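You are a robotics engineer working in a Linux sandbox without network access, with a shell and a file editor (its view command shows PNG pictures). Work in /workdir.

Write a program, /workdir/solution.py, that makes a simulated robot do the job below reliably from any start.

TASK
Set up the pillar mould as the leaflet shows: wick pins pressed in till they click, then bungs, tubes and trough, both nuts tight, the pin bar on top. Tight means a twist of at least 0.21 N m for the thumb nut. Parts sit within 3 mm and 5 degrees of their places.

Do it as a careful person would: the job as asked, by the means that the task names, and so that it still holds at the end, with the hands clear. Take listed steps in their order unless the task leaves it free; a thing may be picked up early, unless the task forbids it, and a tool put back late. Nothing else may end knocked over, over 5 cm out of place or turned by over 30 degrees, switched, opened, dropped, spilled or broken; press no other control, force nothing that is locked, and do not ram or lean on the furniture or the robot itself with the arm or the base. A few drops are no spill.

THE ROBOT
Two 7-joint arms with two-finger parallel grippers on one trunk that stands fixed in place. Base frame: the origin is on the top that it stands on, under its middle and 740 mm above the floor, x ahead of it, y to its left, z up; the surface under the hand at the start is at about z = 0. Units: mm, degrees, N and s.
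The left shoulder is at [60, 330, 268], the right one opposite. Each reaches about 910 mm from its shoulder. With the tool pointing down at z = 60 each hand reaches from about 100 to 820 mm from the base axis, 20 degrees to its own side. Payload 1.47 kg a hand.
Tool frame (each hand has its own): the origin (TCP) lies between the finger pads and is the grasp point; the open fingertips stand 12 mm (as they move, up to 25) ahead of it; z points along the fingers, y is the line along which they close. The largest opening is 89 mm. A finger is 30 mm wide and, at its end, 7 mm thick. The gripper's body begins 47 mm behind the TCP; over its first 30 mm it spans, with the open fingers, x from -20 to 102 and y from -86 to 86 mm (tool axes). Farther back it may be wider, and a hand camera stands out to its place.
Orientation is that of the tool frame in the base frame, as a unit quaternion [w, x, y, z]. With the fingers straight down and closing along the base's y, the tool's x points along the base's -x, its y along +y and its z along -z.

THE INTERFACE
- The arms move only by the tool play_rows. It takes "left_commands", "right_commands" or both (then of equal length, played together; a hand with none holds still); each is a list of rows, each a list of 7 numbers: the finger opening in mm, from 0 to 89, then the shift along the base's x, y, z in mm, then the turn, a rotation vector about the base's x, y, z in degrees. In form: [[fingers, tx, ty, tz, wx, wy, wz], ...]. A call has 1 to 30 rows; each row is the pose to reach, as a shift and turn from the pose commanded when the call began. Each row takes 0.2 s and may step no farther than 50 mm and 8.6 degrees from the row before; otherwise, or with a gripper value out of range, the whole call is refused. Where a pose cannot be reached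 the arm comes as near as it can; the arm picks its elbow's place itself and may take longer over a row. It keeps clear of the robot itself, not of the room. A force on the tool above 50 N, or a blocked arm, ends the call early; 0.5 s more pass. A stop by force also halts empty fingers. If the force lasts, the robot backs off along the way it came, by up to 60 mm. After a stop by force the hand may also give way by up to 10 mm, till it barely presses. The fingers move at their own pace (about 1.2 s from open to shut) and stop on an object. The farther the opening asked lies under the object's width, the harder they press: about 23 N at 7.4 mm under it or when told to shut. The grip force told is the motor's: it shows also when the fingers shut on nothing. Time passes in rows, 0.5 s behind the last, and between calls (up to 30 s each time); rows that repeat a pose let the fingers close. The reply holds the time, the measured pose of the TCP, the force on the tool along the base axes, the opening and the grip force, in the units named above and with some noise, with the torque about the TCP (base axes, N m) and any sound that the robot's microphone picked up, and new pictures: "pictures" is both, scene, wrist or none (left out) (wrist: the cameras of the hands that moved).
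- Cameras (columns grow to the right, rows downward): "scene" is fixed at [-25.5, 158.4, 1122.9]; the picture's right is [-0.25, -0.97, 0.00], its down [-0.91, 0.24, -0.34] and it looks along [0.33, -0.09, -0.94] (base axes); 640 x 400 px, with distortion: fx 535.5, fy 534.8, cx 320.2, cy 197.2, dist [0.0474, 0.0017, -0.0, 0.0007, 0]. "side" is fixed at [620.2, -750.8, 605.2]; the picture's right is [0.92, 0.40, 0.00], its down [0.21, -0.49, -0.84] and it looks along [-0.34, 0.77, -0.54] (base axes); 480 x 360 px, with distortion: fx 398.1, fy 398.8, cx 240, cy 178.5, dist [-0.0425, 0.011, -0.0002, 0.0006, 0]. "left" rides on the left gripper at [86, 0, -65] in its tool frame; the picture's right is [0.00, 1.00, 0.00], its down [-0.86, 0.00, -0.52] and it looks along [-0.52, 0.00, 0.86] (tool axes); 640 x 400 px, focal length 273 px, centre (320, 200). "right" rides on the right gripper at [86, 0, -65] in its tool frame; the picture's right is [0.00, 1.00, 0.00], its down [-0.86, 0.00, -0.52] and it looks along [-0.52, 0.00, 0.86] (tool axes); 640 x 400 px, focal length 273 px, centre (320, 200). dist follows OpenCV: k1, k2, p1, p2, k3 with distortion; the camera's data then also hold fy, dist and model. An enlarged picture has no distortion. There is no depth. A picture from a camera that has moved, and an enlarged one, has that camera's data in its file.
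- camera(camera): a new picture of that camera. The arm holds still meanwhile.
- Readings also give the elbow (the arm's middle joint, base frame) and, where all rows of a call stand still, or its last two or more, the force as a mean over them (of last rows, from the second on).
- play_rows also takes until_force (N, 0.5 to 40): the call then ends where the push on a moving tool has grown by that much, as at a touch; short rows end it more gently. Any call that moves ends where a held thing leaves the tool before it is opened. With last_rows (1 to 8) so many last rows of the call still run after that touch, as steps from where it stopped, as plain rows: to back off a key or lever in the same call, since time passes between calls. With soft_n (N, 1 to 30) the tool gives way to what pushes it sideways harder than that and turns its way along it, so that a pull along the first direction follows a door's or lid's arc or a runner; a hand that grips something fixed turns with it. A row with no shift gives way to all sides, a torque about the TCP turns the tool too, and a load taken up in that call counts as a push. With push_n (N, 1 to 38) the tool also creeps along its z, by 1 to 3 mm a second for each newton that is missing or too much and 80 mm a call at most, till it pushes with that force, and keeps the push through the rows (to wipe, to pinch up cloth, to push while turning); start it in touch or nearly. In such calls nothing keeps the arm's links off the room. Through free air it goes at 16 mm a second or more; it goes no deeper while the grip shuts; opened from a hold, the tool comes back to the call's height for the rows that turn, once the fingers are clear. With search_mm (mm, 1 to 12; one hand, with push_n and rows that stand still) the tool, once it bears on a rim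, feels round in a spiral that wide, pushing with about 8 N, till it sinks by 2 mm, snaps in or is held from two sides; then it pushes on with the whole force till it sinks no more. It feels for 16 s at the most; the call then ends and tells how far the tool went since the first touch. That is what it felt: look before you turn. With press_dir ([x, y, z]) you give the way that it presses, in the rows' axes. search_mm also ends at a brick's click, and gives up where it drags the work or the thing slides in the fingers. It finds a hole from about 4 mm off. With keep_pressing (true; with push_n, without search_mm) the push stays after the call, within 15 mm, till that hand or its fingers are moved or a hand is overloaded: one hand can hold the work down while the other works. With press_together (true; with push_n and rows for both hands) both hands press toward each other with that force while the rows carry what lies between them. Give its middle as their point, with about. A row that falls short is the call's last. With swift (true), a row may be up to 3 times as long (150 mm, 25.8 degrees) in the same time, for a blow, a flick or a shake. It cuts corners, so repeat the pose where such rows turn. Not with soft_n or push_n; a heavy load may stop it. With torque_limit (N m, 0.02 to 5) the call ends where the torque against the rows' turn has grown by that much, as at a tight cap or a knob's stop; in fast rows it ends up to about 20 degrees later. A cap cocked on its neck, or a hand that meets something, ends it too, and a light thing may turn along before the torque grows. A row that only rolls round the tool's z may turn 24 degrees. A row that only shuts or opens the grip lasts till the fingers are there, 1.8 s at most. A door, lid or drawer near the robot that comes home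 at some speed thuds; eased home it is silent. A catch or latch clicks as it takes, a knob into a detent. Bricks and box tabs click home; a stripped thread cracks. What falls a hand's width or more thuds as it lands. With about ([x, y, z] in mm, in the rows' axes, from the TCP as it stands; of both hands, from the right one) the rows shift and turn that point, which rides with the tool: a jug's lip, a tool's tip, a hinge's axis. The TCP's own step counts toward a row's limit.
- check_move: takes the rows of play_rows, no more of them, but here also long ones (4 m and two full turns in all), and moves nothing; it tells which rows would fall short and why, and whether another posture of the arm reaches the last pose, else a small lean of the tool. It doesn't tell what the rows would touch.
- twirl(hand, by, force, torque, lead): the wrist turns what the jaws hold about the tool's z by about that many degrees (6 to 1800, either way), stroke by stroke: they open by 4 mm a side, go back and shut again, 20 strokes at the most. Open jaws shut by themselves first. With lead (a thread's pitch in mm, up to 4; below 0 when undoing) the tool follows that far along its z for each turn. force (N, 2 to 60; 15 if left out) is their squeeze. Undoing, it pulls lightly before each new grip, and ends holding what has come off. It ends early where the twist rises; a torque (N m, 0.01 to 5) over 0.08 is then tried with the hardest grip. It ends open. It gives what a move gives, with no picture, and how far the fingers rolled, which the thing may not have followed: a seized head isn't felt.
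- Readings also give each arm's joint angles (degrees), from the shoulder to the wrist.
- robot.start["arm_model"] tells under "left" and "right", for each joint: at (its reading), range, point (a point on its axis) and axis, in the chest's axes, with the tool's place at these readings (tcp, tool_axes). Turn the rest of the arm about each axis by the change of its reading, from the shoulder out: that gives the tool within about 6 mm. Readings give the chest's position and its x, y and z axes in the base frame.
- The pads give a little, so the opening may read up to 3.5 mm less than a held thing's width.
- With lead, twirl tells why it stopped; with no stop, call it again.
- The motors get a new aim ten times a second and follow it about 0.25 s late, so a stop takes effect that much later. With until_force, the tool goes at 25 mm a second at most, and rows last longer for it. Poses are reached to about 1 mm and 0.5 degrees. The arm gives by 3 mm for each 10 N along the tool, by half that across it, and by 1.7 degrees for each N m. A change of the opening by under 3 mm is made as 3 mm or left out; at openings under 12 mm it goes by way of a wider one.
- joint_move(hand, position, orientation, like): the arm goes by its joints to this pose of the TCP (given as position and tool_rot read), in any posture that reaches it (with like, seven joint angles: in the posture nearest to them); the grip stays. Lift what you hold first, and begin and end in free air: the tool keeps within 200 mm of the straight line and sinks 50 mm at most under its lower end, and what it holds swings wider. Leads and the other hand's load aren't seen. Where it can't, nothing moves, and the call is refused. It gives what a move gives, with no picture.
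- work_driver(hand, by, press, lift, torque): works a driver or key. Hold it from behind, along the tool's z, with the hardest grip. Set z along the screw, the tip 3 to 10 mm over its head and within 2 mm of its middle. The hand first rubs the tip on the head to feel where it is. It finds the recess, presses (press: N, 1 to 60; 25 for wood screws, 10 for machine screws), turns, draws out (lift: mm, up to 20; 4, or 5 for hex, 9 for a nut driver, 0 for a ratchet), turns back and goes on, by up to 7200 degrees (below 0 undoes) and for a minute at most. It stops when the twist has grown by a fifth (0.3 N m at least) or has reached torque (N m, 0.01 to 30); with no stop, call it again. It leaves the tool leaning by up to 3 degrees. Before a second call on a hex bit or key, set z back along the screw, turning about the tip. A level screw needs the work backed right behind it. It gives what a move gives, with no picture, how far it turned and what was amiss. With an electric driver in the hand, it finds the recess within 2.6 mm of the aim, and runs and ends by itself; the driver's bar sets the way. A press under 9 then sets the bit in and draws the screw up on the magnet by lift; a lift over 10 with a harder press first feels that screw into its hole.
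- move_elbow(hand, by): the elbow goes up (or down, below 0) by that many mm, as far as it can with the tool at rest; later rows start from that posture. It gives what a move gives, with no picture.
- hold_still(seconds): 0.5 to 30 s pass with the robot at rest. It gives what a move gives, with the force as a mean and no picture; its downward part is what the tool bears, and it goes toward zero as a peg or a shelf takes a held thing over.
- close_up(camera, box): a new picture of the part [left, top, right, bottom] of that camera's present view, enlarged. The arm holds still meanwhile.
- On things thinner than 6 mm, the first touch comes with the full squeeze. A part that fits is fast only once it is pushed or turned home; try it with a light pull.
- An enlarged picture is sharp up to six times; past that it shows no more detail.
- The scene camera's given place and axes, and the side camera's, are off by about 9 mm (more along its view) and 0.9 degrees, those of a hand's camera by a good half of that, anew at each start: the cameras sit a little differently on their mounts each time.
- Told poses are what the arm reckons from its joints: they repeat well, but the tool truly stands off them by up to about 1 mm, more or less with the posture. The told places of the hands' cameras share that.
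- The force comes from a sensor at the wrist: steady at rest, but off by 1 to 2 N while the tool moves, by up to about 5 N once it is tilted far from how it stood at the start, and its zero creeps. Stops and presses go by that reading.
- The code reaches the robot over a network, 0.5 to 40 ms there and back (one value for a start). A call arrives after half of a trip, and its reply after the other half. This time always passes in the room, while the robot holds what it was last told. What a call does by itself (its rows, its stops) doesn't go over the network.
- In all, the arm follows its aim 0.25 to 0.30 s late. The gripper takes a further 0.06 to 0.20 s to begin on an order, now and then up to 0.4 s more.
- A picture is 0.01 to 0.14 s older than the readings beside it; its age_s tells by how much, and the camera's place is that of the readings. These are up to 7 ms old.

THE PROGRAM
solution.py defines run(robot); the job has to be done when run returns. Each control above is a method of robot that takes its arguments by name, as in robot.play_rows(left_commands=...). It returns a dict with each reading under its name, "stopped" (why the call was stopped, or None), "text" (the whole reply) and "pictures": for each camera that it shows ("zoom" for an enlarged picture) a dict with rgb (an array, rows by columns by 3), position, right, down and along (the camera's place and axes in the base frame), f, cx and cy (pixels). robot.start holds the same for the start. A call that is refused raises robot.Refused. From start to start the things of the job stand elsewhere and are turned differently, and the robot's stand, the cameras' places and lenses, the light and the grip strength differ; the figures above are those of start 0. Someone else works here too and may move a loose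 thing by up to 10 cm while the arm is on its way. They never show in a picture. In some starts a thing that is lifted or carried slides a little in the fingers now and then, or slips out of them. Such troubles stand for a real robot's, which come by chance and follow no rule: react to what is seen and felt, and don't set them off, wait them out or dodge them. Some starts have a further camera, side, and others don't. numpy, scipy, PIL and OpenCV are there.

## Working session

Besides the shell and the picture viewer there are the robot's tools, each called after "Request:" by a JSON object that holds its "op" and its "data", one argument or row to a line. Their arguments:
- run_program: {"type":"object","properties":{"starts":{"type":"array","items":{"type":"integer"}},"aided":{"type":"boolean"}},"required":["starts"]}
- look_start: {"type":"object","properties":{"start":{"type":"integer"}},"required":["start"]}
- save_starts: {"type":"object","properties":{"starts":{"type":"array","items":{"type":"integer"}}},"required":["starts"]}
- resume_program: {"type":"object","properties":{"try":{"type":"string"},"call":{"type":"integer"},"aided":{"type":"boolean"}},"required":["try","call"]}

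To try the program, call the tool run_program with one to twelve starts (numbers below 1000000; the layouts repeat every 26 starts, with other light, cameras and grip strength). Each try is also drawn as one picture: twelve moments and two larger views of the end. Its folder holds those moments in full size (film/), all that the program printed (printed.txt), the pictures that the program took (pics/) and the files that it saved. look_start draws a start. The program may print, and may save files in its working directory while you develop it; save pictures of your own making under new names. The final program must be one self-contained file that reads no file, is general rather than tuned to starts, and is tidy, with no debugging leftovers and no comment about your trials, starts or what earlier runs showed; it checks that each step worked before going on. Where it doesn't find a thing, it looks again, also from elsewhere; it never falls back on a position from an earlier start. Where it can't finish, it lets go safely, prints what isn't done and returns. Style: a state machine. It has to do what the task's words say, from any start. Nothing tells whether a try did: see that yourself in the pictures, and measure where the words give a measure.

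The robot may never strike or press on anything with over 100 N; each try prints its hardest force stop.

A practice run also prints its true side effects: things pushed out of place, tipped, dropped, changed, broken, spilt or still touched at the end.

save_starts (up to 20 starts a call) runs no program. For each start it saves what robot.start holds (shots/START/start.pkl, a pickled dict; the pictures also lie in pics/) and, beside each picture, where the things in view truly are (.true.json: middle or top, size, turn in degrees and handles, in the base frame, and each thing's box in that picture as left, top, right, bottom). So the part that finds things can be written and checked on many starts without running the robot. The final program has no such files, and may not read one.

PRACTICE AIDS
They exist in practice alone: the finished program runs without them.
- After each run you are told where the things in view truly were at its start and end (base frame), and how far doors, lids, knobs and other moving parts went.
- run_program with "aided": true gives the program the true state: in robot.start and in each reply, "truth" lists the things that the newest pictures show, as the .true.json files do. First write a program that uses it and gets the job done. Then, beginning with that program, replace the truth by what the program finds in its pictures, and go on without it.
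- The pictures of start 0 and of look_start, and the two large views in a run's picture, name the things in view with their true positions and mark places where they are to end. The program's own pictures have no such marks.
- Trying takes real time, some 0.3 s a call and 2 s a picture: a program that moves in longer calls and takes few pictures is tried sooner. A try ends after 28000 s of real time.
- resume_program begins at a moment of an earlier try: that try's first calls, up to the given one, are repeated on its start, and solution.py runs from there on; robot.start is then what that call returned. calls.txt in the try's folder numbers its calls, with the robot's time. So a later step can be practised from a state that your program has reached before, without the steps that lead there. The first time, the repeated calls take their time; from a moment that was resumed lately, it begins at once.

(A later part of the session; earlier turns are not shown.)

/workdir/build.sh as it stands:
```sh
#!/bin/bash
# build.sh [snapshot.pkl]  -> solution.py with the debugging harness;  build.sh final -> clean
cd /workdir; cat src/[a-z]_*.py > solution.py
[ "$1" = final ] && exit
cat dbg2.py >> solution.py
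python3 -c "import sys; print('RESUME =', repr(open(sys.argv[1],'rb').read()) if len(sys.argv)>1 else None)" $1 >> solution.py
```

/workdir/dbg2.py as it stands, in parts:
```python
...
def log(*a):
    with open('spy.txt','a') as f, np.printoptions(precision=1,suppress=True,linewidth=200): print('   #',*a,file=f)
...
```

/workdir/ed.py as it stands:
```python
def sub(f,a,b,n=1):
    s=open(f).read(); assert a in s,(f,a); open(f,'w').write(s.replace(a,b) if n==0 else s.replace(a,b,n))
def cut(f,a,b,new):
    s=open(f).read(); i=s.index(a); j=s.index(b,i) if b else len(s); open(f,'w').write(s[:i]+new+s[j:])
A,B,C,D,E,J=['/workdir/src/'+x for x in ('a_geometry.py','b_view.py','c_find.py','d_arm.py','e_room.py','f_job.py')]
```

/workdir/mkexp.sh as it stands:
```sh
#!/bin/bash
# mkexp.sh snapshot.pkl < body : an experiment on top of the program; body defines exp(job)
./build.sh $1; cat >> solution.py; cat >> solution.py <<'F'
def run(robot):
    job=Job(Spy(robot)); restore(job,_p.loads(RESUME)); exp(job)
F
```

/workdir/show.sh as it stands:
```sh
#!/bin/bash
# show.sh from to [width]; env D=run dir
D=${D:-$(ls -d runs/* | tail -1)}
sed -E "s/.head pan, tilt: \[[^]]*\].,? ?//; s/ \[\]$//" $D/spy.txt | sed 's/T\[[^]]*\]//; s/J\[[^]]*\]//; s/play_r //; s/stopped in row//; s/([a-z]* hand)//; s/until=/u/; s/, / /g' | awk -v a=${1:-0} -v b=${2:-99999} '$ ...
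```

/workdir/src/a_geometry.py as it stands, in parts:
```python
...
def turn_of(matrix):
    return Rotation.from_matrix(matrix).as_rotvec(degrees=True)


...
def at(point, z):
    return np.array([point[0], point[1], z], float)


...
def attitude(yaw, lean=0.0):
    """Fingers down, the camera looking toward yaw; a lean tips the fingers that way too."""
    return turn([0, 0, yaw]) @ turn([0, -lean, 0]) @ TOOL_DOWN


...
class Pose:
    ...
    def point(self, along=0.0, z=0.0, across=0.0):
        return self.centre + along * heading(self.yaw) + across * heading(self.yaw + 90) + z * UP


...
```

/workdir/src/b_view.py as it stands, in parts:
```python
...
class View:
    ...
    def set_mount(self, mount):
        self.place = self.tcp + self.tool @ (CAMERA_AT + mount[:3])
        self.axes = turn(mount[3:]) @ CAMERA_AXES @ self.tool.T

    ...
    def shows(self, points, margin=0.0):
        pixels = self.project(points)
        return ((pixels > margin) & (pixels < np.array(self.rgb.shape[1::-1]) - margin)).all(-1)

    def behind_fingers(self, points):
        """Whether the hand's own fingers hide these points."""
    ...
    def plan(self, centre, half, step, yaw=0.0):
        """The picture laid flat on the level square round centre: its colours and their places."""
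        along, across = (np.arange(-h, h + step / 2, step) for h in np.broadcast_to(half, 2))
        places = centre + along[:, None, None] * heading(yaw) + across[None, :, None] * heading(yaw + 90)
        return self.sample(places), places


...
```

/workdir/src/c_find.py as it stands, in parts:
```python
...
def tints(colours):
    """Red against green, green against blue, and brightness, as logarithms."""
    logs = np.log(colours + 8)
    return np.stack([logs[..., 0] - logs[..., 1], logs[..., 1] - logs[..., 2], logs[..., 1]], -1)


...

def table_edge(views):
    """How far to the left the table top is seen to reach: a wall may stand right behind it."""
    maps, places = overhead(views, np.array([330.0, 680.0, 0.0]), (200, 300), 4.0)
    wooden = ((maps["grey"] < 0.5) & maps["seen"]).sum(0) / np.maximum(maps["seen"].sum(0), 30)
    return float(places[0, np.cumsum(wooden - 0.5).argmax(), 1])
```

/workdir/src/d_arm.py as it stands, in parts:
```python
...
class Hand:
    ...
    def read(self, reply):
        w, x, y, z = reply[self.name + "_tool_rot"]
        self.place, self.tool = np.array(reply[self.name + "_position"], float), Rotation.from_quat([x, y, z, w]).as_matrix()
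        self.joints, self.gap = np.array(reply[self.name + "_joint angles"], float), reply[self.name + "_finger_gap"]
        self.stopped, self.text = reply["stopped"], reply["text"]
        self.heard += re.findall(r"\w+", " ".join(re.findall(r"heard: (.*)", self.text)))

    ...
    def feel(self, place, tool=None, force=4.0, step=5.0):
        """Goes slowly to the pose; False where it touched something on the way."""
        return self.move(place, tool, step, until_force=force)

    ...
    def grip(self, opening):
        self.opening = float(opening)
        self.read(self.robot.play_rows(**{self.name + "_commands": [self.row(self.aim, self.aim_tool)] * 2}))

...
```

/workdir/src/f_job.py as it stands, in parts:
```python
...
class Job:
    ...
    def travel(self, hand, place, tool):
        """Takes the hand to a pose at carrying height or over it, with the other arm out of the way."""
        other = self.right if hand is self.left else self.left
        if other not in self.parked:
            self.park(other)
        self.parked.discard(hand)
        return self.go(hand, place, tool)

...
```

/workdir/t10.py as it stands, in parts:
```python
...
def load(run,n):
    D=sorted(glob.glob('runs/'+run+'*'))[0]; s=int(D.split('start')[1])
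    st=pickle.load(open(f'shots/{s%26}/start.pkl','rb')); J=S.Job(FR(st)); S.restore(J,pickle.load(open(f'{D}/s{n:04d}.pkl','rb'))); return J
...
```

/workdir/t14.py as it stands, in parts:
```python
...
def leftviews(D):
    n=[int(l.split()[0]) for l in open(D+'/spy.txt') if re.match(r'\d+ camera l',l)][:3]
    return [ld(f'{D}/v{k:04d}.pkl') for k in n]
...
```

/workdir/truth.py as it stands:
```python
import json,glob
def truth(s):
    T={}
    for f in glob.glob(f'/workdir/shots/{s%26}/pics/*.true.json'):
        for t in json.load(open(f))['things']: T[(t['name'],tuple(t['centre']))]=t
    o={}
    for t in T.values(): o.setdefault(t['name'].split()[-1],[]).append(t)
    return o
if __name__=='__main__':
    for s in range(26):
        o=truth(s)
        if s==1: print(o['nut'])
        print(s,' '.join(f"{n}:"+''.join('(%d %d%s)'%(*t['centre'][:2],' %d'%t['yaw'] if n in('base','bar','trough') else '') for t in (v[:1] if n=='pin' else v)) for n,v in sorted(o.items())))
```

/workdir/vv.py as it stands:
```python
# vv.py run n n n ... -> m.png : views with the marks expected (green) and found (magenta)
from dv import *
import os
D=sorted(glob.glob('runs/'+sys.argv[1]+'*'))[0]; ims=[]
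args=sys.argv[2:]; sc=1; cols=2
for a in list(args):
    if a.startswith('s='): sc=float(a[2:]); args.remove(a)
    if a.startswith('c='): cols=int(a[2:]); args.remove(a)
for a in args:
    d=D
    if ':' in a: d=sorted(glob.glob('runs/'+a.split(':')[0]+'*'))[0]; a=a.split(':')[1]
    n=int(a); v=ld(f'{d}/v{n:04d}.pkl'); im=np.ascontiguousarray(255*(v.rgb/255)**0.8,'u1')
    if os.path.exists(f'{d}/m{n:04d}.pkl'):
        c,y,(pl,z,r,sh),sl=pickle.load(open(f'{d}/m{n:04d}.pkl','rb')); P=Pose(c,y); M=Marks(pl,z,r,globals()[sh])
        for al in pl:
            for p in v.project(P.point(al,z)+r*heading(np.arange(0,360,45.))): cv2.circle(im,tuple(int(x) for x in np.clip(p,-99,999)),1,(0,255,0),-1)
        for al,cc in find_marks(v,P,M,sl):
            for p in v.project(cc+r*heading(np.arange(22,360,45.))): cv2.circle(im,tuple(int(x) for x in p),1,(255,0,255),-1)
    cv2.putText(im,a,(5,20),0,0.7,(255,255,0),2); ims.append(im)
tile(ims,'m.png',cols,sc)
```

```bash
cd /workdir && ./mkexp.sh runs/031_start30/s0214.pkl <<'F'
def exp(job):
    h=job.left; R=job.room; rb=job.robot
    tool=attitude(R.base.yaw+30); p=R.base.point(0,200)
    job.travel(h,at(p,275),tool); h.grip(24); h.feel(p,tool)
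    def step(d,n=1,rep=0,**k):
        b=h.place.copy(); bt=h.tool.copy()
        rows=[[24.0,*[float(x)*(i+1)/n for x in d],0,0,0] for i in range(n)]; rows+=[rows[-1]]*rep
        h.read(rb.play_rows(left_commands=rows,**k)); log('STEP',d,n,rep,k,'moved',h.place-b,'turn',10*turn_of(h.tool@bt.T),'at',h.place-p, h.joints)
    for d in [(0,0,0)]*2+[(0.3,0,0)]*6+[(-0.3,0,0)]*6+[(0,0.3,0)]*5+[(0,-0.3,0)]*5+[(0.05,0,0)]*4+[(1,0,0)]*3+[(-1,0,0)]*3: step(d)
    for d in [(0.3,0,0)]*4+[(-0.3,0,0)]*4: step(d,1,5)
    for d in [(0,0,-5)]*4+[(0,0,5)]*4: step(d,2)
    for d in [(0,0,-5)]*4+[(0,0,5)]*4: step(d,2,until_force=3)
    for i in range(3):
        b=h.place; h.read(rb.hold_still(seconds=2)); log('STEP hold',h.place-b)
F
```

```text
(no output)
```

Request:
{"op": "resume_program", "data": {
  "try": "runs/031_start30",
  "call": 214,
  "aided": true
}}

```text
start 30: the program ran to its end; ended at 410 s after 64 calls; force stops 0; side effects: none; picture: runs/033_start30/film.png
truly, at the start (base frame, mm): mould base middle [339.0, -92.0, 63.0], turned -90.0 degrees; bung middle [405.0, 411.0, 10.0], turned -57.0 degrees; mould tube middle [482.0, -349.0, 45.0], turned 12.0 degrees; bung middle [452.0, 41.0, 10.0], turned 121.0 degrees; mould tube middle [107.0, -135.0, 45.0], turned 14.0 degrees; bung middle [456.0, 102.0, 10.0], turned -89.0 degrees; mould tube middle [238.0, -386.0, 45.0], turned -45.0 degrees; bung middle [381.0, 137.0, 10.0], turned -175.0 degrees; mould tube middle [344.0, -331.0, 45.0], turned 22.0 degrees; bung middle [185.0, 335.0, 10.0], turned 151.0 degrees; mould tube middle [526.0, -534.0, 45.0], turned 16.0 degrees; pouring trough middle [227.0, -148.0, 8.0], turned -91.0 degrees; pin bar middle [448.0, -180.0, 8.0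], turned -103.0 degrees; wick pin middle [203.0, 236.0, 74.0], turned 56.0 degrees; wick pin middle [180.0, 202.0, 74.0], turned 56.0 degrees; wick pin middle [159.0, 166.0, 74.0], turned 56.0 degrees
truly, at the end (base frame, mm): mould base middle [339.0, -92.0, 63.0], turned -90.0 degrees; bung middle [405.0, 411.0, 10.0], turned -57.0 degrees; mould tube middle [482.0, -349.0, 45.0], turned 12.0 degrees; bung middle [452.0, 41.0, 10.0], turned 121.0 degrees; mould tube middle [107.0, -135.0, 45.0], turned 14.0 degrees; bung middle [456.0, 102.0, 10.0], turned -89.0 degrees; mould tube middle [238.0, -386.0, 45.0], turned -45.0 degrees; bung middle [381.0, 137.0, 10.0], turned -175.0 degrees; mould tube middle [344.0, -331.0, 45.0], turned 22.0 degrees; bung middle [185.0, 335.0, 10.0], turned 151.0 degrees; mould tube middle [526.0, -534.0, 45.0], turned 16.0 degrees; pouring trough middle [227.0, -148.0, 8.0], turned -91.0 degrees; pin bar middle [448.0, -180.0, 8.0], turned -103.0 degrees; wick pin middle [339.0, -92.0, 80.0], turned 153.0 degrees; wick pin middle [339.0, -42.0, 80.0], turned 152.0 degrees; wick pin middle [339.0, 8.0, 80.0], turned 178.0 degrees
```

```bash
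cd /workdir && grep STEP runs/033_start30/spy.txt | cut -c10-190
```

```text
 (0, 0, 0) 1 0 {} moved [ 0.  -0.2  0.5] turn [0. 0. 0.] at [-0.  -0.3 -0.3] [ 56.    8.6   0.5 111.2  -0.1  60.5  -3.4]
 (0, 0, 0) 1 0 {} moved [0. 0. 0.] turn [0. 0. 0.] at [-0.  -0.3 -0.3] [ 56.    8.6   0.5 111.2  -0.1  60.5  -3.4]
 (0.3, 0, 0) 1 0 {} moved [0. 0. 0.] turn [0. 0. 0.] at [-0.  -0.3 -0.3] [ 56.    8.6   0.5 111.2  -0.1  60.5  -3.4]
 (0.3, 0, 0) 1 0 {} moved [0. 0. 0.] turn [0. 0. 0.] at [-0.  -0.3 -0.3] [ 56.    8.6   0.5 111.2  -0.1  60.5  -3.4]
 (0.3, 0, 0) 1 0 {} moved [1.3 0.3 0.1] turn [0. 0. 0.] at [ 1.3  0.  -0.2] [ 56.    8.7   0.4 111.1  -0.1  60.5  -3.5]
 (0.3, 0, 0) 1 0 {} moved [-0.1 -0.1  0. ] turn [0. 0. 0.] at [ 1.2 -0.1 -0.2] [ 56.    8.7   0.4 111.1  -0.1  60.5  -3.5]
 (0.3, 0, 0) 1 0 {} moved [0. 0. 0.] turn [0. 0. 0.] at [ 1.2 -0.1 -0.2] [ 56.    8.7   0.4 111.1  -0.1  60.5  -3.5]
 (0.3, 0, 0) 1 0 {} moved [ 1.1  0.5 -0.1] turn [0. 0. 0.] at [ 2.3  0.4 -0.3] [ 55.9   8.8   0.4 111.   -0.1  60.5  -3.6]
 (-0.3, 0, 0) 1 0 {} moved [-0.1 -0.1  0. ] turn [0. 0. 0.] at [ 2.2  0.3 -0.3] [ 55.9   8.7   0.4 111.   -0.1  60.5  -3.6]
 (-0.3, 0, 0) 1 0 {} moved [-1.3 -0.2  0. ] turn [0. 0. 0.] at [ 0.9  0.1 -0.3] [ 56.    8.6   0.5 111.2  -0.1  60.5  -3.5]
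 (-0.3, 0, 0) 1 0 {} moved [0.2 0.  0. ] turn [0. 0. 0.] at [ 1.1  0.1 -0.3] [ 56.    8.7   0.5 111.1  -0.1  60.5  -3.5]
 (-0.3, 0, 0) 1 0 {} moved [ 0.   0.1 -0.1] turn [0. 0. 0.] at [ 1.1  0.2 -0.4] [ 56.    8.7   0.5 111.1  -0.1  60.5  -3.5]
 (-0.3, 0, 0) 1 0 {} moved [-1.3 -0.2 -0.1] turn [0. 0. 0.] at [-0.2  0.  -0.5] [ 56.    8.6   0.5 111.3  -0.1  60.4  -3.4]
 (-0.3, 0, 0) 1 0 {} moved [0.1 0.1 0. ] turn [0. 0. 0.] at [-0.1  0.1 -0.5] [ 56.    8.6   0.5 111.3  -0.1  60.4  -3.4]
 (0, 0.3, 0) 1 0 {} moved [0. 0. 0.] turn [0. 0. 0.] at [-0.1  0.1 -0.5] [ 56.    8.6   0.5 111.3  -0.1  60.4  -3.4]
 (0, 0.3, 0) 1 0 {} moved [0. 0. 0.] turn [0. 0. 0.] at [-0.1  0.1 -0.5] [ 56.    8.6   0.5 111.3  -0.1  60.4  -3.4]
 (0, 0.3, 0) 1 0 {} moved [0.  0.9 0.3] turn [0. 0. 0.] at [-0.1  1.  -0.2] [ 56.    8.4   0.5 111.5  -0.1  60.4  -3.5]
 (0, 0.3, 0) 1 0 {} moved [-0.1  0.  -0.1] turn [0. 0. 0.] at [-0.2  1.  -0.3] [ 56.    8.4   0.5 111.5  -0.1  60.4  -3.5]
 (0, 0.3, 0) 1 0 {} moved [0. 0. 0.] turn [0. 0. 0.] at [-0.2  1.  -0.3] [ 56.    8.4   0.5 111.5  -0.1  60.4  -3.5]
 (0, -0.3, 0) 1 0 {} moved [0. 0. 0.] turn [0. 0. 0.] at [-0.2  1.  -0.3] [ 56.    8.4   0.5 111.5  -0.1  60.4  -3.5]
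 (0, -0.3, 0) 1 0 {} moved [0. 0. 0.] turn [0. 0. 0.] at [-0.2  1.  -0.3] [ 56.    8.4   0.5 111.5  -0.1  60.4  -3.5]
 (0, -0.3, 0) 1 0 {} moved [0. 0. 0.] turn [0. 0. 0.] at [-0.2  1.  -0.3] [ 56.    8.4   0.5 111.5  -0.1  60.4  -3.4]
 (0, -0.3, 0) 1 0 {} moved [ 0.2 -1.  -0.2] turn [0. 0. 0.] at [-0.   0.  -0.5] [ 56.    8.6   0.5 111.3  -0.1  60.4  -3.4]
 (0, -0.3, 0) 1 0 {} moved [0.1 0.  0.1] turn [0. 0. 0.] at [ 0.1  0.  -0.4] [ 56.    8.6   0.5 111.3  -0.1  60.4  -3.4]
 (0.05, 0, 0) 1 0 {} moved [0. 0. 0.] turn [0. 0. 0.] at [ 0.1  0.  -0.4] [ 56.    8.6   0.5 111.3  -0.1  60.4  -3.4]
 (0.05, 0, 0) 1 0 {} moved [0. 0. 0.] turn [0. 0. 0.] at [ 0.1  0.  -0.4] [ 56.    8.6   0.5 111.3  -0.1  60.4  -3.4]
 (0.05, 0, 0) 1 0 {} moved [0. 0. 0.] turn [0. 0. 0.] at [ 0.1  0.  -0.4] [ 56.    8.6   0.5 111.3  -0.1  60.4  -3.4]
 (0.05, 0, 0) 1 0 {} moved [ 0.   0.  -0.1] turn [0. 0. 0.] at [ 0.1  0.  -0.5] [ 56.    8.6   0.5 111.3  -0.1  60.4  -3.4]
 (1, 0, 0) 1 0 {} moved [1. 0. 0.] turn [0. 0. 0.] at [ 1.1  0.  -0.5] [ 55.9   8.7   0.5 111.2  -0.1  60.4  -3.5]
 (1, 0, 0) 1 0 {} moved [1.4 0.3 1. ] turn [-0.6 -1.  -0. ] at [2.5 0.3 0.5] [ 55.8   8.7   0.5 110.9  -0.1  60.6  -3.6]
 (1, 0, 0) 1 0 {} moved [ 0.9  0.  -0.2] turn [0.6 1.  0. ] at [3.4 0.3 0.3] [ 55.8   8.8   0.4 110.8  -0.1  60.6  -3.7]
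 (-1, 0, 0) 1 0 {} moved [-1.  -0.2  0.1] turn [0. 0. 0.] at [2.4 0.1 0.4] [ 55.8   8.7   0.5 111.   -0.1  60.6  -3.6]
 (-1, 0, 0) 1 0 {} moved [-1.3 -0.1 -0.2] turn [0. 0. 0.] at [1.1 0.  0.2] [ 55.9   8.6   0.5 111.1  -0.1  60.6  -3.5]
 (-1, 0, 0) 1 0 {} moved [-1.   0.1  0.1] turn [0. 0. 0.] at [0.1 0.1 0.3] [ 55.9   8.5   0.6 111.2  -0.1  60.5  -3.4]
 (0.3, 0, 0) 1 5 {} moved [0.8 0.  0. ] turn [0. 0. 0.] at [0.9 0.1 0.3] [ 55.9   8.6   0.5 111.1  -0.1  60.5  -3.5]
 (0.3, 0, 0) 1 5 {} moved [0. 0. 0.] turn [0. 0. 0.] at [0.9 0.1 0.3] [ 55.9   8.6   0.5 111.1  -0.1  60.5  -3.5]
 (0.3, 0, 0) 1 5 {} moved [0. 0. 0.] turn [0. 0. 0.] at [0.9 0.1 0.3] [ 55.9   8.6   0.5 111.1  -0.1  60.5  -3.5]
 (0.3, 0, 0) 1 5 {} moved [ 1.2 -0.1 -0.2] turn [0. 0. 0.] at [2.1 0.  0.1] [ 55.8   8.7   0.5 111.   -0.1  60.6  -3.6]
 (-0.3, 0, 0) 1 5 {} moved [-1.   0.3  0.3] turn [0. 0. 0.] at [1.1 0.3 0.4] [ 55.9   8.6   0.6 111.1  -0.1  60.5  -3.5]
 (-0.3, 0, 0) 1 5 {} moved [0. 0. 0.] turn [0. 0. 0.] at [1.1 0.3 0.4] [ 55.9   8.6   0.6 111.1  -0.1  60.5  -3.5]
 (-0.3, 0, 0) 1 5 {} moved [0. 0. 0.] turn [0. 0. 0.] at [1.1 0.3 0.4] [ 55.9   8.6   0.6 111.1  -0.1  60.5  -3.5]
 (-0.3, 0, 0) 1 5 {} moved [0. 0. 0.] turn [0. 0. 0.] at [1.1 0.3 0.4] [ 55.9   8.6   0.6 111.1  -0.1  60.5  -3.5]
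 (0, 0, -5) 2 0 {} moved [-0.9 -0.1 -5.3] turn [0. 0. 0.] at [ 0.2  0.2 -4.9] [ 55.9   8.8   0.6 111.7  -0.2  59.7  -3.4]
 (0, 0, -5) 2 0 {} moved [ 0.1 -0.1 -5.6] turn [0. 0. 0.] at [  0.3   0.1 -10.5] [ 55.8   9.2   0.7 112.2  -0.2  58.9  -3.4]
 (0, 0, -5) 2 0 {} moved [ 0.  -0.1 -4.5] turn [0. 0. 0.] at [  0.3   0.  -15. ] [ 55.8   9.5   0.7 112.6  -0.2  58.2  -3.4]
 (0, 0, -5) 2 0 {} moved [ 0.3 -0.1 -5.2] turn [0. 0. 0.] at [  0.6  -0.1 -20.2] [ 55.7   9.8   0.8 113.   -0.2  57.4  -3.4]
 (0, 0, 5) 2 0 {} moved [-0.3  0.   5.1] turn [0. 0. 0.] at [  0.3  -0.1 -15.1] [ 55.7   9.5   0.8 112.6  -0.2  58.2  -3.4]
 (0, 0, 5) 2 0 {} moved [0.3 0.  5.2] turn [-0.6 -1.  -0. ] at [ 0.6 -0.1 -9.9] [ 55.7   9.1   0.8 112.2  -0.2  58.9  -3.4]
 (0, 0, 5) 2 0 {} moved [-0.1  0.3  5.1] turn [0. 0. 0.] at [ 0.5  0.2 -4.8] [ 55.6   8.8   0.9 111.7  -0.2  59.7  -3.4]
 (0, 0, 5) 2 0 {} moved [0.  0.  4.5] turn [0.6 1.  0. ] at [ 0.5  0.2 -0.3] [ 55.6   8.6   0.9 111.2  -0.2  60.4  -3.4]
 (0, 0, -5) 2 0 {'until_force': 3} moved [ 0.1 -0.1 -4.8] turn [0. 0. 0.] at [ 0.6  0.1 -5.1] [ 55.5   8.9   1.  111.7  -0.2  59.7  -3.4]
 (0, 0, -5) 2 0 {'until_force': 3} moved [ 0.1 -0.1 -5.2] turn [0. 0. 0.] at [  0.7   0.  -10.3] [ 55.5   9.3   1.  112.1  -0.2  59.   -3.4]
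 (0, 0, -5) 2 0 {'until_force': 3} moved [ 0.1 -0.2 -5.1] turn [0. 0. 0.] at [  0.8  -0.2 -15.4] [ 55.5   9.6   1.  112.5  -0.2  58.2  -3.4]
 (0, 0, -5) 2 0 {'until_force': 3} moved [-0.1  0.1 -4.4] turn [0. 0. 0.] at [  0.7  -0.1 -19.8] [ 55.4   9.9   1.1 113.   -0.3  57.4  -3.4]
 (0, 0, 5) 2 0 {'until_force': 3} moved [0.  0.4 4.8] turn [0. 0. 0.] at [  0.7   0.3 -15. ] [ 55.4   9.5   1.1 112.6  -0.3  58.2  -3.4]
 (0, 0, 5) 2 0 {'until_force': 3} moved [-0.2 -0.8  5.1] turn [-0.6 -1.  -0. ] at [ 0.5 -0.5 -9.9] [ 55.4   9.3   1.2 112.   -0.3  59.   -3.3]
 (0, 0, 5) 2 0 {'until_force': 3} moved [-0.1  0.7  5.3] turn [0. 0. 0.] at [ 0.4  0.2 -4.6] [ 55.3   8.8   1.2 111.7  -0.3  59.8  -3.4]
 (0, 0, 5) 2 0 {'until_force': 3} moved [-0.2  0.1  4.5] turn [0.6 1.  0. ] at [ 0.2  0.3 -0.1] [ 55.3   8.5   1.2 111.3  -0.3  60.4  -3.4]
 hold [ 0.1  0.  -0.1]
 hold [0. 0. 0.]
 hold [0. 0. 0.]
```

```bash
cd /workdir && D=runs/031_start30 ./show.sh 631 660 170 | sed "s/'hardest press[^']*'//"; D=runs/031_start46 ./show.sh 655 690 200 | sed "s/'hardest press[^']*'//"; python3 -c "
import pickle
st=pickle.load(open('shots/0/start.pkl','rb')); print(st['arm_model']['left']['range']); print(st['arm_model']['left']['point'],st['arm_model']['left']['tcp'])"
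```

```text
631 r t1309.5 [339.4 69.1 274.7] F[0.4 0.2 -0.3]  g42.2  []
   # > let_go -> choose
   # PLAN bar 0.0 right (447.0 -183.0 0 77.5) lean 0.0 yaw 258 270 room 14.0 spot None real 1817
   # > choose -> approach
632 joint_ r t1312.1 [447.5 -183.2 275.1] F[0.4 0.2 0.0]  g42.2  []
633 r t1313.5 [447.5 -183.1 275.2] F[0.4 0.2 0.0]  g27.2  []
   # search bar 634 (448.0 -176.0 0 77.5)
   # > approach -> grasp
636 r u4.0 t1320.3 [447.3 -183.2 128.1] F[0.3 0.4 0.3]  g27.2  []
637 r u4.0 t1323.7 [447.1 -182.5 59.6] F[0.3 0.3 0.3]  g27.2  []
   # marks 638 r3.4 -100:0.4,3.9 -50:0.8,3.4 0:1.2,3.3 50:1.7,3.3
639 r t1324.5 [447.8 -179.3 59.6] F[0.4 0.3 0.2]  g27.2  []
640 r u3 t1327.1 [448.5 -179.7 29.9] F[0.6 0.3 0.5]  g27.2  []
641 r t1328.7 [448.2 -179.8 29.8] F[0.5 0.4 0.4]  g17.9  []
   # > grasp -> lift
   # marks 642 r3.4 -50:0.4,-0.8 0:-0.1,-0.9 50:-0.4,-0.5
643 r t1329.9 [447.8 -179.7 59.5] F[0.8 0.4 -0.3]  g17.9  []
644 r t1331.7 [447.3 -180.2 275.0] F[0.6 0.7 -0.2]  g17.9  []
   # hold [-0.7  0.2 29.8] 180.55
   # > lift -> carry
645 joint_ r t1333.5 [416.7 -91.9 274.9] F[0.7 0.2 -0.1]  g17.9  []
   # marks 646 r3.4 -50:-0.2,-0.2 0:-0.1,0.1 50:-0.0,0.4
   # slid (array([ 0.1 -0.1  0. ]) -0.1363107749665744)
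   # marks 647 r11.6 -50:-0.4,0.9 0:-0.5,0.9 50:-0.5,1.0
   # > carry -> feed
648 r t1335.4 [339.0 -90.0 275.9] F[0.5 0.3 -0.3]  g17.9  []
649 r u4.0 t1339.8 [338.5 -90.4 183.2] F[0.4 0.2 -0.1]  g17.9  []
650 r t1341.4 [337.4 -90.4 183.6] F[0.5 0.3 -0.1]  g17.9  []
651 r u2.5 t1345.6 [337.4 -90.3 152.0] F[0.2 0.1 0.6]  g17.9  ['heard: pop pop pop pop'  ' 18 : TOUCH']
   # > feed -> let_go
652 r t1346.7 [337.4 -90.3 151.9] F[0.6 0.1 0.2]  g27.5  ['heard: snap snap snap' ]
653 r t1347.7 [337.5 -90.8 189.7] F[0.6 0.2 0.0]  g27.5  []
   # marks 654 r3.4 -100:-1.3,0.6 -50:-1.2,0.2 0:-0.9,-0.0 50:-0.8,0.1
655 r t1348.9 [338.0 -90.6 274.8] F[0.4 0.3 -0.1]  g27.5  []
   # > let_go -> choose
   # > choose -> None
656 joint_ r t1351.9 [189.9 -687.1 379.9] F[0.6 0.1 0.2]  g27.5  []
   # END real 1870
655 r t1239.2 [323.3 -158.5 274.9] F[0.1 -1.0 -0.2]  g42.5 
   # > let_go -> choose
   # PLAN nut 160.0 right (202.0 -407.0 0 0.0) lean 15.0 yaw 150 150 room 14.0 spot (288.3 -444.7 0 85.8) real 1560
   # > choose -> approach
656 joint_ r t1241.9 [304.9 -463.9 275.1] F[0.3 -1.0 0.0]  g42.5 
657 r t1243.6 [252.0 -436.0 275.4] F[0.5 -1.2 0.1]  g42.5 
658 r t1244.6 [252.0 -436.0 275.4] F[0.5 -1.3 0.0]  g46.5 
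   # search nut 659 (204.0 -409.5 0 0.0)
   # > approach -> grasp
661 r u4.0 t1251.3 [218.9 -417.5 133.5] F[0.4 -1.3 0.2]  g46.5 
662 r u4.0 t1254.7 [203.0 -408.1 67.5] F[0.5 -1.4 0.3]  g46.5 
   # marks 663 r3.7 0:3.0,-3.2
664 r t1255.5 [206.7 -411.3 67.6] F[0.3 -1.0 0.1]  g46.5 
665 r u3 t1258.3 [206.5 -411.0 37.4] F[0.5 -1.2 0.1]  g46.5 
666 r t1259.8 [206.4 -411.0 37.4] F[0.4 -1.4 0.3]  g27.5 
667 r t1261.2 [206.4 -411.0 37.3] F[0.5 -1.3 0.0]  g46.5 
668 r t1262.0 [206.1 -410.6 67.4] F[0.4 -1.4 0.1]  g46.5 
669 r t1263.8 [255.0 -438.3 275.2] F[0.5 -1.4 0.0]  g46.5 
   # > grasp -> choose
   # PLAN nut 160.0 right (205.0 -410.2 0 0.0) lean -15.0 yaw 285 195 room 14.0 spot (288.3 -444.7 0 85.8) real 1578
   # > choose -> approach
670 r t1266.0 [306.6 -468.0 274.6] F[0.3 -1.2 0.1]  g46.5 
671 joint_ r t1269.7 [265.0 -504.6 275.3] F[0.4 -0.9 -0.3]  g46.5 
672 r t1271.5 [220.4 -465.5 275.1] F[0.3 -1.2 -0.2]  g46.5 
673 r t1272.4 [220.4 -465.5 275.1] F[0.3 -1.2 -0.3]  g46.5 
   # search nut 674 (207.0 -408.2 0 0.0)
   # > approach -> grasp
676 r u4.0 t1279.1 [210.4 -428.0 130.8] F[0.4 -1.2 0.0]  g46.5 
677 r u4.0 t1282.5 [205.5 -412.1 68.1] F[0.4 -1.1 -0.1]  g46.5 
   # marks 678 r3.7 0:0.0,0.3
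679 r t1283.3 [205.4 -412.0 67.9] F[0.3 -1.2 -0.1]  g46.5 
680 r u3 t1286.1 [205.3 -412.0 36.9] F[0.4 -1.1 -0.1]  g46.5 
681 r t1287.7 [205.8 -410.8 37.0] F[0.4 -0.8 -0.1]  g27.5 
682 r t1289.0 [205.8 -410.8 37.0] F[0.2 -1.0 0.0]  g46.5 
683 r t1289.8 [205.6 -411.5 67.5] F[0.3 -1.2 -0.2]  g46.5 
684 r t1291.6 [220.3 -464.9 274.8] F[0.3 -1.1 -0.2]  g46.5 
   # > grasp -> choose
   # PLAN nut 160.0 right (205.1 -409.9 0 0.0) lean -15.0 yaw 285 195 room 14.0 spot (288.3 -444.7 0 85.8) real 1599
   # > choose -> approach
685 r t1292.9 [220.2 -464.9 274.8] F[0.4 -1.1 -0.3]  g46.5 
   # search nut 686 (207.1 -407.9 0 0.0)
   # > approach -> grasp
688 r u4.0 t1299.6 [210.3 -427.9 130.0] F[0.3 -1.0 0.1]  g46.5 
689 r u4.0 t1302.8 [205.2 -411.1 67.6] F[0.4 -1.1 -0.2]  g46.5 
   # marks 690 r3.7 0:0.1,0.1
[[-175.0, 175.0], [-116.0, 118.0], [-175.0, 175.0], [-3.0, 181.0], [-175.0, 175.0], [-95.0, 178.0], [-175.0, 175.0]]
[[60.0, 330.0, 0.0], [60.0, 330.0, 0.0], [38.1, 515.2, 226.0], [79.6, 492.4, 248.7], [350.8, 276.6, 305.1], [350.8, 276.6, 305.1], [405.1, 223.4, 208.2]] [405.3, 223.5, 58.4]
```

```bash
cd /workdir && ./build.sh && python3 vv.py 031_start30 647 232 257 654 031_start34:697 031_start44:300 2>&1 | tail -3; ls runs/031_start34/v06[89]* runs/031_start34/v07* ; cat dv.py
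```

```text
    v=View.__new__(View); v.__dict__=pickle.load(open(f,'rb'))
                                                 ~~~~^^^^^^^^
FileNotFoundError: [Errno 2] No such file or directory: 'runs/031_start34/v0697.pkl'
runs/031_start34/v0681.pkl
runs/031_start34/v0686.pkl
runs/031_start34/v0690.pkl
runs/031_start34/v0694.pkl
runs/031_start34/v0698.pkl
runs/031_start34/v0699.pkl
runs/031_start34/v0706.pkl
import pickle,glob,sys,time
for f in sorted(glob.glob('/workdir/src/[a-z]_*.py')): exec(compile(open(f).read(),f,'exec'))
from truth import truth
np.set_printoptions(precision=2,suppress=True,linewidth=170)
def ld(f,mount=None):
    v=View.__new__(View); v.__dict__=pickle.load(open(f,'rb'))
    if isinstance(v.rgb,bytes): v.rgb=cv2.imdecode(np.frombuffer(v.rgb,'u1'),1)[...,::-1]
    v.rgb=np.ascontiguousarray(v.rgb,'f4')
    if not hasattr(v,'wood'): v.wood=wood_tint(v.rgb)
    if not hasattr(v,'gap'): v.gap=89
    if mount is not None: v.set_mount(mount)
    return v
def tile(ims,out,cols,scale=1):
    h=max(i.shape[0] for i in ims); w=max(i.shape[1] for i in ims); rows=(len(ims)+cols-1)//cols
    M=np.zeros((rows*h,cols*w,3),'u1')
    for k,i in enumerate(ims):
        if i.ndim==2: i=np.dstack([i]*3)
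        M[k//cols*h:k//cols*h+i.shape[0],k%cols*w:k%cols*w+i.shape[1]]=np.clip(i,0,255)
    cv2.imwrite(out,cv2.resize(M[...,::-1],None,fx=scale,fy=scale,interpolation=cv2.INTER_AREA if scale<1 else cv2.INTER_CUBIC))
```

```bash
cd /workdir && python3 vv.py 031_start30 647 232 257 654 031_start34:699 031_start34:698 2>&1 | tail -3
```

```text
(no output)
```

View /workdir/m.png

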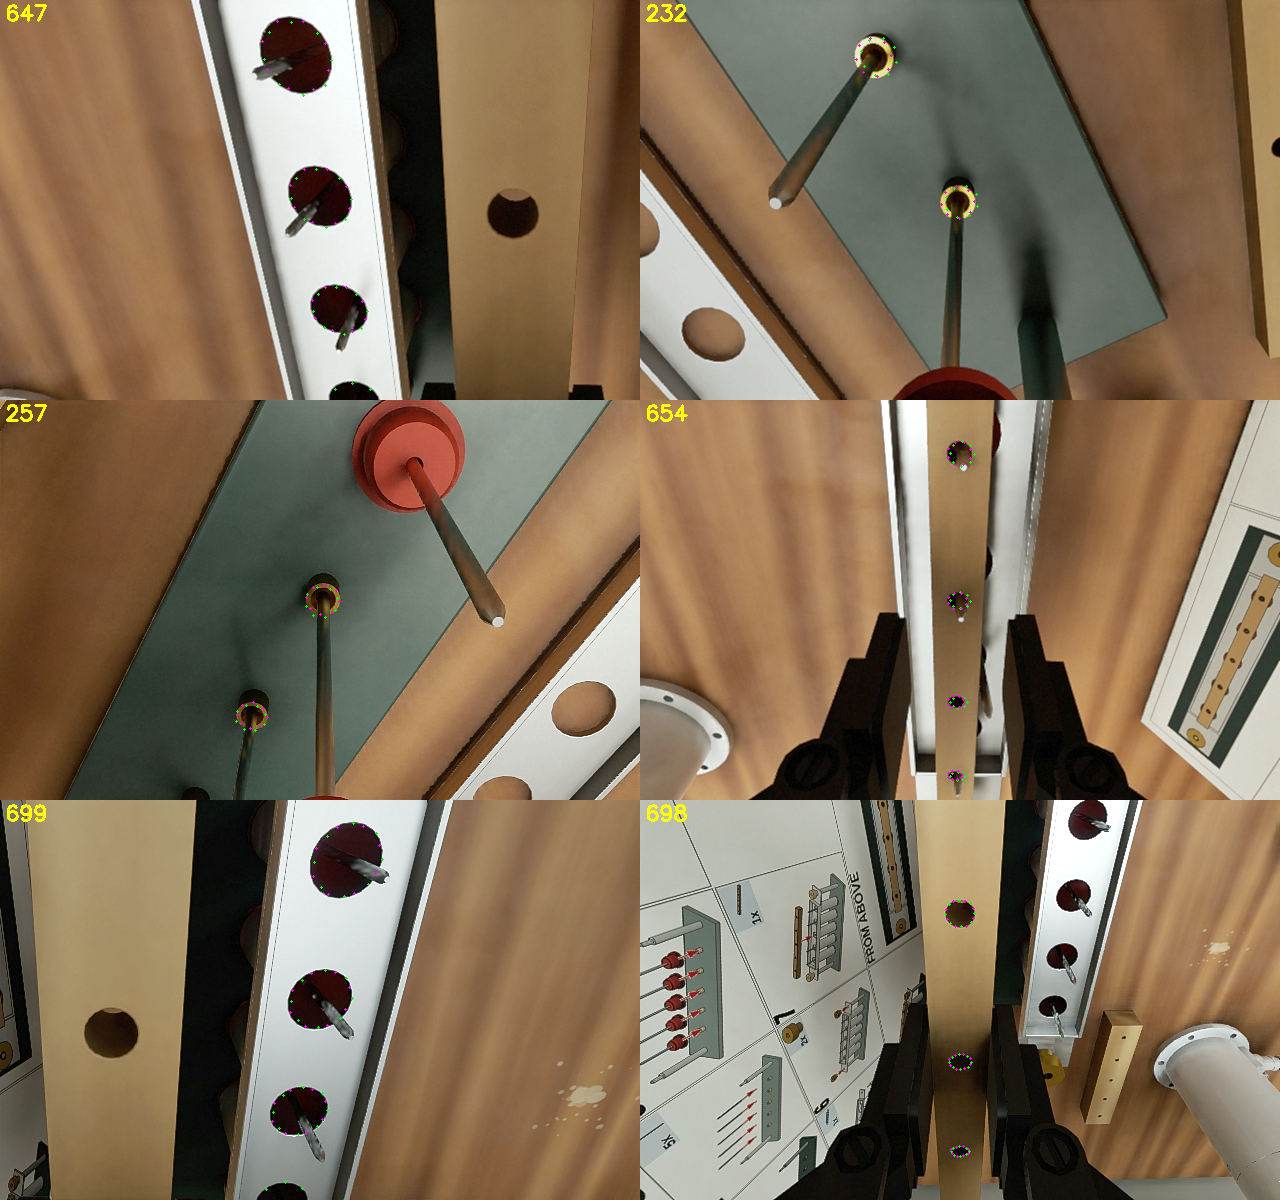

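```bash
cd /workdir && python3 vv.py 031_start30 230 255 279 378 s=0.75 2>&1 | tail -3; ls runs/031_start30/v037* runs/031_start30/v006* runs/031_start28/v00[5-9]*; grep -h "slid" runs/031_start3[04]/spy.txt | head -50 | tr -d '\n' | sed 's/ *# slid//g; s/array//g' | sed -E 's/(\.[0-9]{2})[0-9]+/\1/g'
```

```text
runs/031_start28/v0051.pkl
runs/031_start28/v0056.pkl
runs/031_start28/v0060.pkl
runs/031_start28/v0064.pkl
runs/031_start28/v0068.pkl
runs/031_start28/v0078.pkl
runs/031_start28/v0081.pkl
runs/031_start28/v0089.pkl
runs/031_start28/v0091.pkl
runs/031_start30/v0067.pkl
runs/031_start30/v0069.pkl
runs/031_start30/v0372.pkl
runs/031_start30/v0376.pkl
runs/031_start30/v0378.pkl
 None None None None None (([ 0.2, -0. , -0. ]), 0.0) (([-0.3,  0. ,  0. ]), 0.0) (([ 0.1, -0. , -0. ]), 0.0) (([ 0.2, -0. , -0. ]), 0.0) (([-0. ,  0.1,  0. ]), 0.0) (([ 0.2, -0.1, -0. ]), 0.0) (([-0.5,  0. , -0. ]), 0.0) (([-0.2, -0.6, -0. ]), 0.0) (([ 0.3,  0.2, -0. ]), 0.0) None (([ 0.2, -0.2, -0. ]), 0.0) None (([ 0.1, -0. ,  0. ]), 0.0) (([ 0. , -0.2, -0. ]), -0.03) (([ 0.1, -0.2, -0. ]), 0.0) (([-0., -0.,  0.]), 0.0) (([ 0.1, -0.1,  0. ]), -0.13) None None None None None (([-0.1, -0. , -0. ]), 0.0) (([-0.1, -0. ,  0. ]), 0.0) (([-0.1,  0. , -0. ]), 0.0) (([0., 0., 0.]), 0.0) (([ 0.1, -0. , -0. ]), 0.0) (([-0.2,  0.1, -0. ]), 0.0) (([-0. , -0.2,  0. ]), -0.06) (([-0.5, -0.7, -0. ]), 0.0) (([ 0.3, -0.2, -0. ]), 0.0) (([ 0.3, -0.1, -0. ]), 0.0) (([-0.2, -0.1,  0. ]), 0.0) None (([ 0.4,  0.1, -0. ]), 0.0) (([ 0.3, -0.3,  0. ]), -0.05) (([ 0.2, -0. , -0. ]), 0.0) None (([0., 0., 0.]), 0.0) (([ 0. , -0.1,  0. ]), 0.01)
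```

View /workdir/m.png

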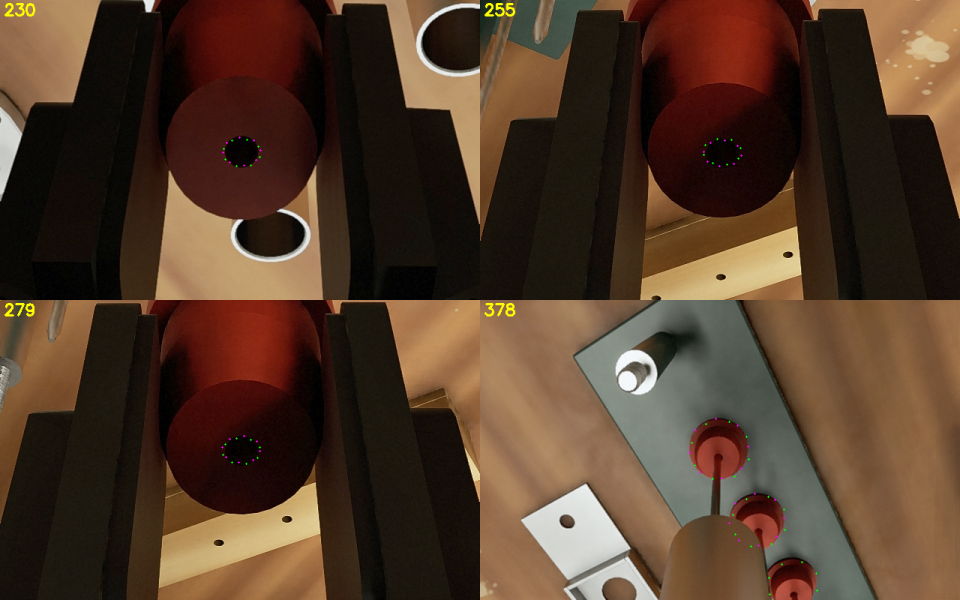

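```bash
cd /workdir && cat t14.py; grep -h "# mount" runs/031_*/spy.txt | cut -c1-120; D=runs/031_start30 ./show.sh 137 145 260; D=runs/031_start37 ./show.sh 0 12 260 | head -14
```

```text
from dv import *
import re
def leftviews(D):
    n=[int(l.split()[0]) for l in open(D+'/spy.txt') if re.match(r'\d+ camera l',l)][:3]
    return [ld(f'{D}/v{k:04d}.pkl') for k in n]
if __name__=='__main__':
  for s in (27,28,30,32,34,37,39,41,44,46,47,51):
    v=leftviews(f'runs/031_start{s}')[0]; col,pl=v.plan(np.array([330.,680,0]),(200,300),4.0); seen=v.shows(pl)&~v.behind_fingers(pl)
    t=tints(col); sat=np.where(seen,t[...,0]+t[...,1],np.nan); ok=seen.sum(0)>30
    pr=np.nanmedian(sat[:,ok],0); y=pl[0,ok,1]
    print(s,'to',y[-1],'wood %.2f'%(v.wood[0]+v.wood[1]),' '.join('%2d'%(100*x) for x in pr[::6]))
   # mount [-8.2 -5.  12.1  0.3 -0.2 -0.5] (337.6 -126.3 0 92.0) 536.0
   # mount [-1.   0.1  0.2 -0.2  0.4 -0.5] (337.6 -125.6 0 92.2) 536.0
   # mount [-8.2 -2.2  5.4 -0.3  0.2  0.4] (360.9 228.8 0 92.8) 828.0
   # mount [ 2.1 -1.4 -3.4  0.2  0.4 -0.3] (361.8 228.8 0 92.7) 828.0
   # mount [-0.6 -0.8  5.4 -0.  -0.6  0. ] (339.1 -92.4 0 89.9) 540.0
   # mount [-8.2  0.9 -0.  -0.2 -0.7  1.2] (338.2 -90.9 0 90.0) 540.0
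   # mount [-8.4  1.4  7.2 -0.  -0.   0.4] (333.4 200.0 0 89.7) 832.0
   # mount [-3.6  1.3  5.8 -0.2  0.4  0. ] (333.4 200.4 0 89.6) 832.0
   # mount [-4.9  1.4  7.8 -0.  -0.2  0.6] (298.0 36.9 0 85.9) 684.0
   # mount [ 4.9  7.6 -7.9  0.5  0.7  0.9] (297.5 37.3 0 85.9) 684.0
   # mount [-2.7  1.4 -4.7 -0.2 -0.2  0.5] (324.1 96.1 0 90.8) 728.0
   # mount [ 5.9  1.1 -6.9  0.  -0.5  0.3] (324.0 96.4 0 90.9) 728.0
   # mount [ 0.7  2.4  0.6 -0.  -0.2 -0.5] (332.8 217.0 0 87.5) 836.0
   # mount [ 3.4 -6.1 -1.   0.1  0.2 -0.2] (333.0 216.6 0 87.5) 836.0
   # mount [-2.3 -4.1  0.4 -0.1  0.1  0. ] (333.4 1.3 0 85.8) 624.0
   # mount [ 1.3  0.9  3.9  0.3 -0.2 -0.8] (334.5 2.5 0 85.0) 624.0
   # mount [ 5.9  0.6 -2.5  0.4  0.1  0. ] (334.3 16.6 0 89.7) 632.0
   # mount [ 5.1  1.   2.3 -0.2  0.3 -0.1] (333.6 15.6 0 89.9) 632.0
   # mount [ 5.  -2.5 -7.7 -0.5 -0.4  0.5] (286.1 57.9 0 88.7) 672.0
   # mount [-3.3  0.3  2.9  0.2 -0.4 -0.4] (286.3 58.0 0 88.2) 672.0
137 l t226.7 [334.8 -86.1 275.4] F[-0.3 0.1 -0.1]  g24.0 
   # > let_go -> choose
   # PLAN pin 50.0 left (182.6 205.6 6 56.6) lean -15.0 yaw 387 120 room 14.0 spot None real 353
   # > choose -> approach
138 joint_ l t230.2 [278.0 163.4 275.0] F[-0.8 0.5 0.1]  g24.0 
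139 l t231.5 [206.8 217.7 274.9] F[-1.0 0.1 0.4]  g24.0 
140 l t232.5 [206.9 217.7 274.9] F[-0.5 0.1 0.2]  g24.0 
   # search block 141 (158.6 170.2 0 57.5)
   # > approach -> grasp
143 l u4.0 t235.9 [198.0 212.7 238.0] F[-0.7 0.2 0.2]  g24.0  ['the left forearm leant on something up to 56 N' 'hardest press of base trunk or arm so far: 56 N' ' 10 : the arm was blocked (forearm on something outside); the commanded pose is now the measured 
144 l t236.7 [198.1 212.8 238.0] F[-0.7 0.3 0.3]  g24.0  ['hardest press of base trunk or arm so far: 56 N']
145 l t237.4 [206.7 217.7 274.7] F[-0.9 0.5 0.0]  g24.0  ['hardest press of base trunk or arm so far: 56 N']
   # > grasp -> choose
   # PLAN pin 50.0 left (182.6 205.6 6 56.6) lean -15.0 yaw 387 120 room 14.0 spot None real 366
   # > choose -> approach
1 joint_ r t3.5 [427.1 -231.5 380.1] F[0.8 0.2 -0.6]  g88.9 
3 joint_ r t5.9 [396.0 -508.0 380.2] F[-0.2 0.0 -0.7]  g88.9 
5 joint_ r t7.7 [189.7 -686.2 380.5] F[-0.6 0.2 -0.4]  g88.9 
7 joint_ l t11.2 [427.0 231.1 379.9] F[0.2 0.1 0.6]  g88.9 
9 joint_ l t13.0 [395.5 508.9 379.8] F[0.5 0.0 0.1]  g88.9 
11 joint_ l t14.6 [282.8 633.2 378.4] F[-0.2 -0.2 -0.3]  g88.9  ['stopped : the force on the tool passed its limit at 50 N (the readings are from after the stop); the commanded pose is now the measured one']
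12 joint_ l t15.6 [278.1 632.9 380.6] F[0.2 0.0 -0.9]  g88.9  ['stopped : the force on the tool passed its limit at 52 N (the readings are from after the stop); the commanded pose is now the measured one']
```

```bash
cd /workdir && python3 - <<'F'
from ed import *
cut(C,'def table_edge(views):',None,'''def table_edge(views):
    """How far to the left the table top is seen to reach: a wall may stand right behind it."""
    layers = []
    for view in views:
        colours, places = view.plan(np.array([330.0, 680.0, 0.0]), (200, 300), 2.0)
        unseen = ~view.shows(places) | view.behind_fingers(places)
        layers.append(np.ma.array(tints(colours)[..., :2].sum(-1), mask=unseen))
    colour = np.ma.vstack(layers)
    profile = np.where(colour.count(0) > 40, np.ma.median(colour, axis=0).filled(0), 0)
    return float(places[0, np.cumsum(profile - 0.68 * np.median(profile[:40])).argmax(), 1])


''')
F
cat > t17.py <<'F'
from t14 import *
for s in (27,28,30,32,34,37,39,41,44,46,47,51):
    D=f'runs/031_start{s}'; V=leftviews(D); out=[table_edge(V[:k]) for k in range(1,len(V)+1)]
    ss=sorted(glob.glob(D+'/s0*.pkl'))
    if ss:
        m=pickle.load(open(ss[0],'rb'))['hands'][0][0]
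        for v in V: v.set_mount(m)
        out.append(table_edge(V))
    print(s,out)
F
python3 t17.py
```

```text
27 [528.0, 526.0, 526.0, 526.0]
28 [822.0, 826.0, 826.0, 824.0]
30 [534.0, 532.0, 530.0, 524.0]
32 [830.0, 832.0, 832.0, 824.0]
34 [684.0, 682.0, 682.0, 674.0]
37 [674.0, 674.0]
39 [720.0, 724.0, 728.0, 724.0]
41 [528.0, 526.0, 526.0]
44 [832.0, 830.0, 830.0, 826.0]
46 [618.0, 622.0, 622.0, 626.0]
47 [618.0, 622.0, 624.0, 626.0]
51 [670.0, 670.0, 670.0, 674.0]
```

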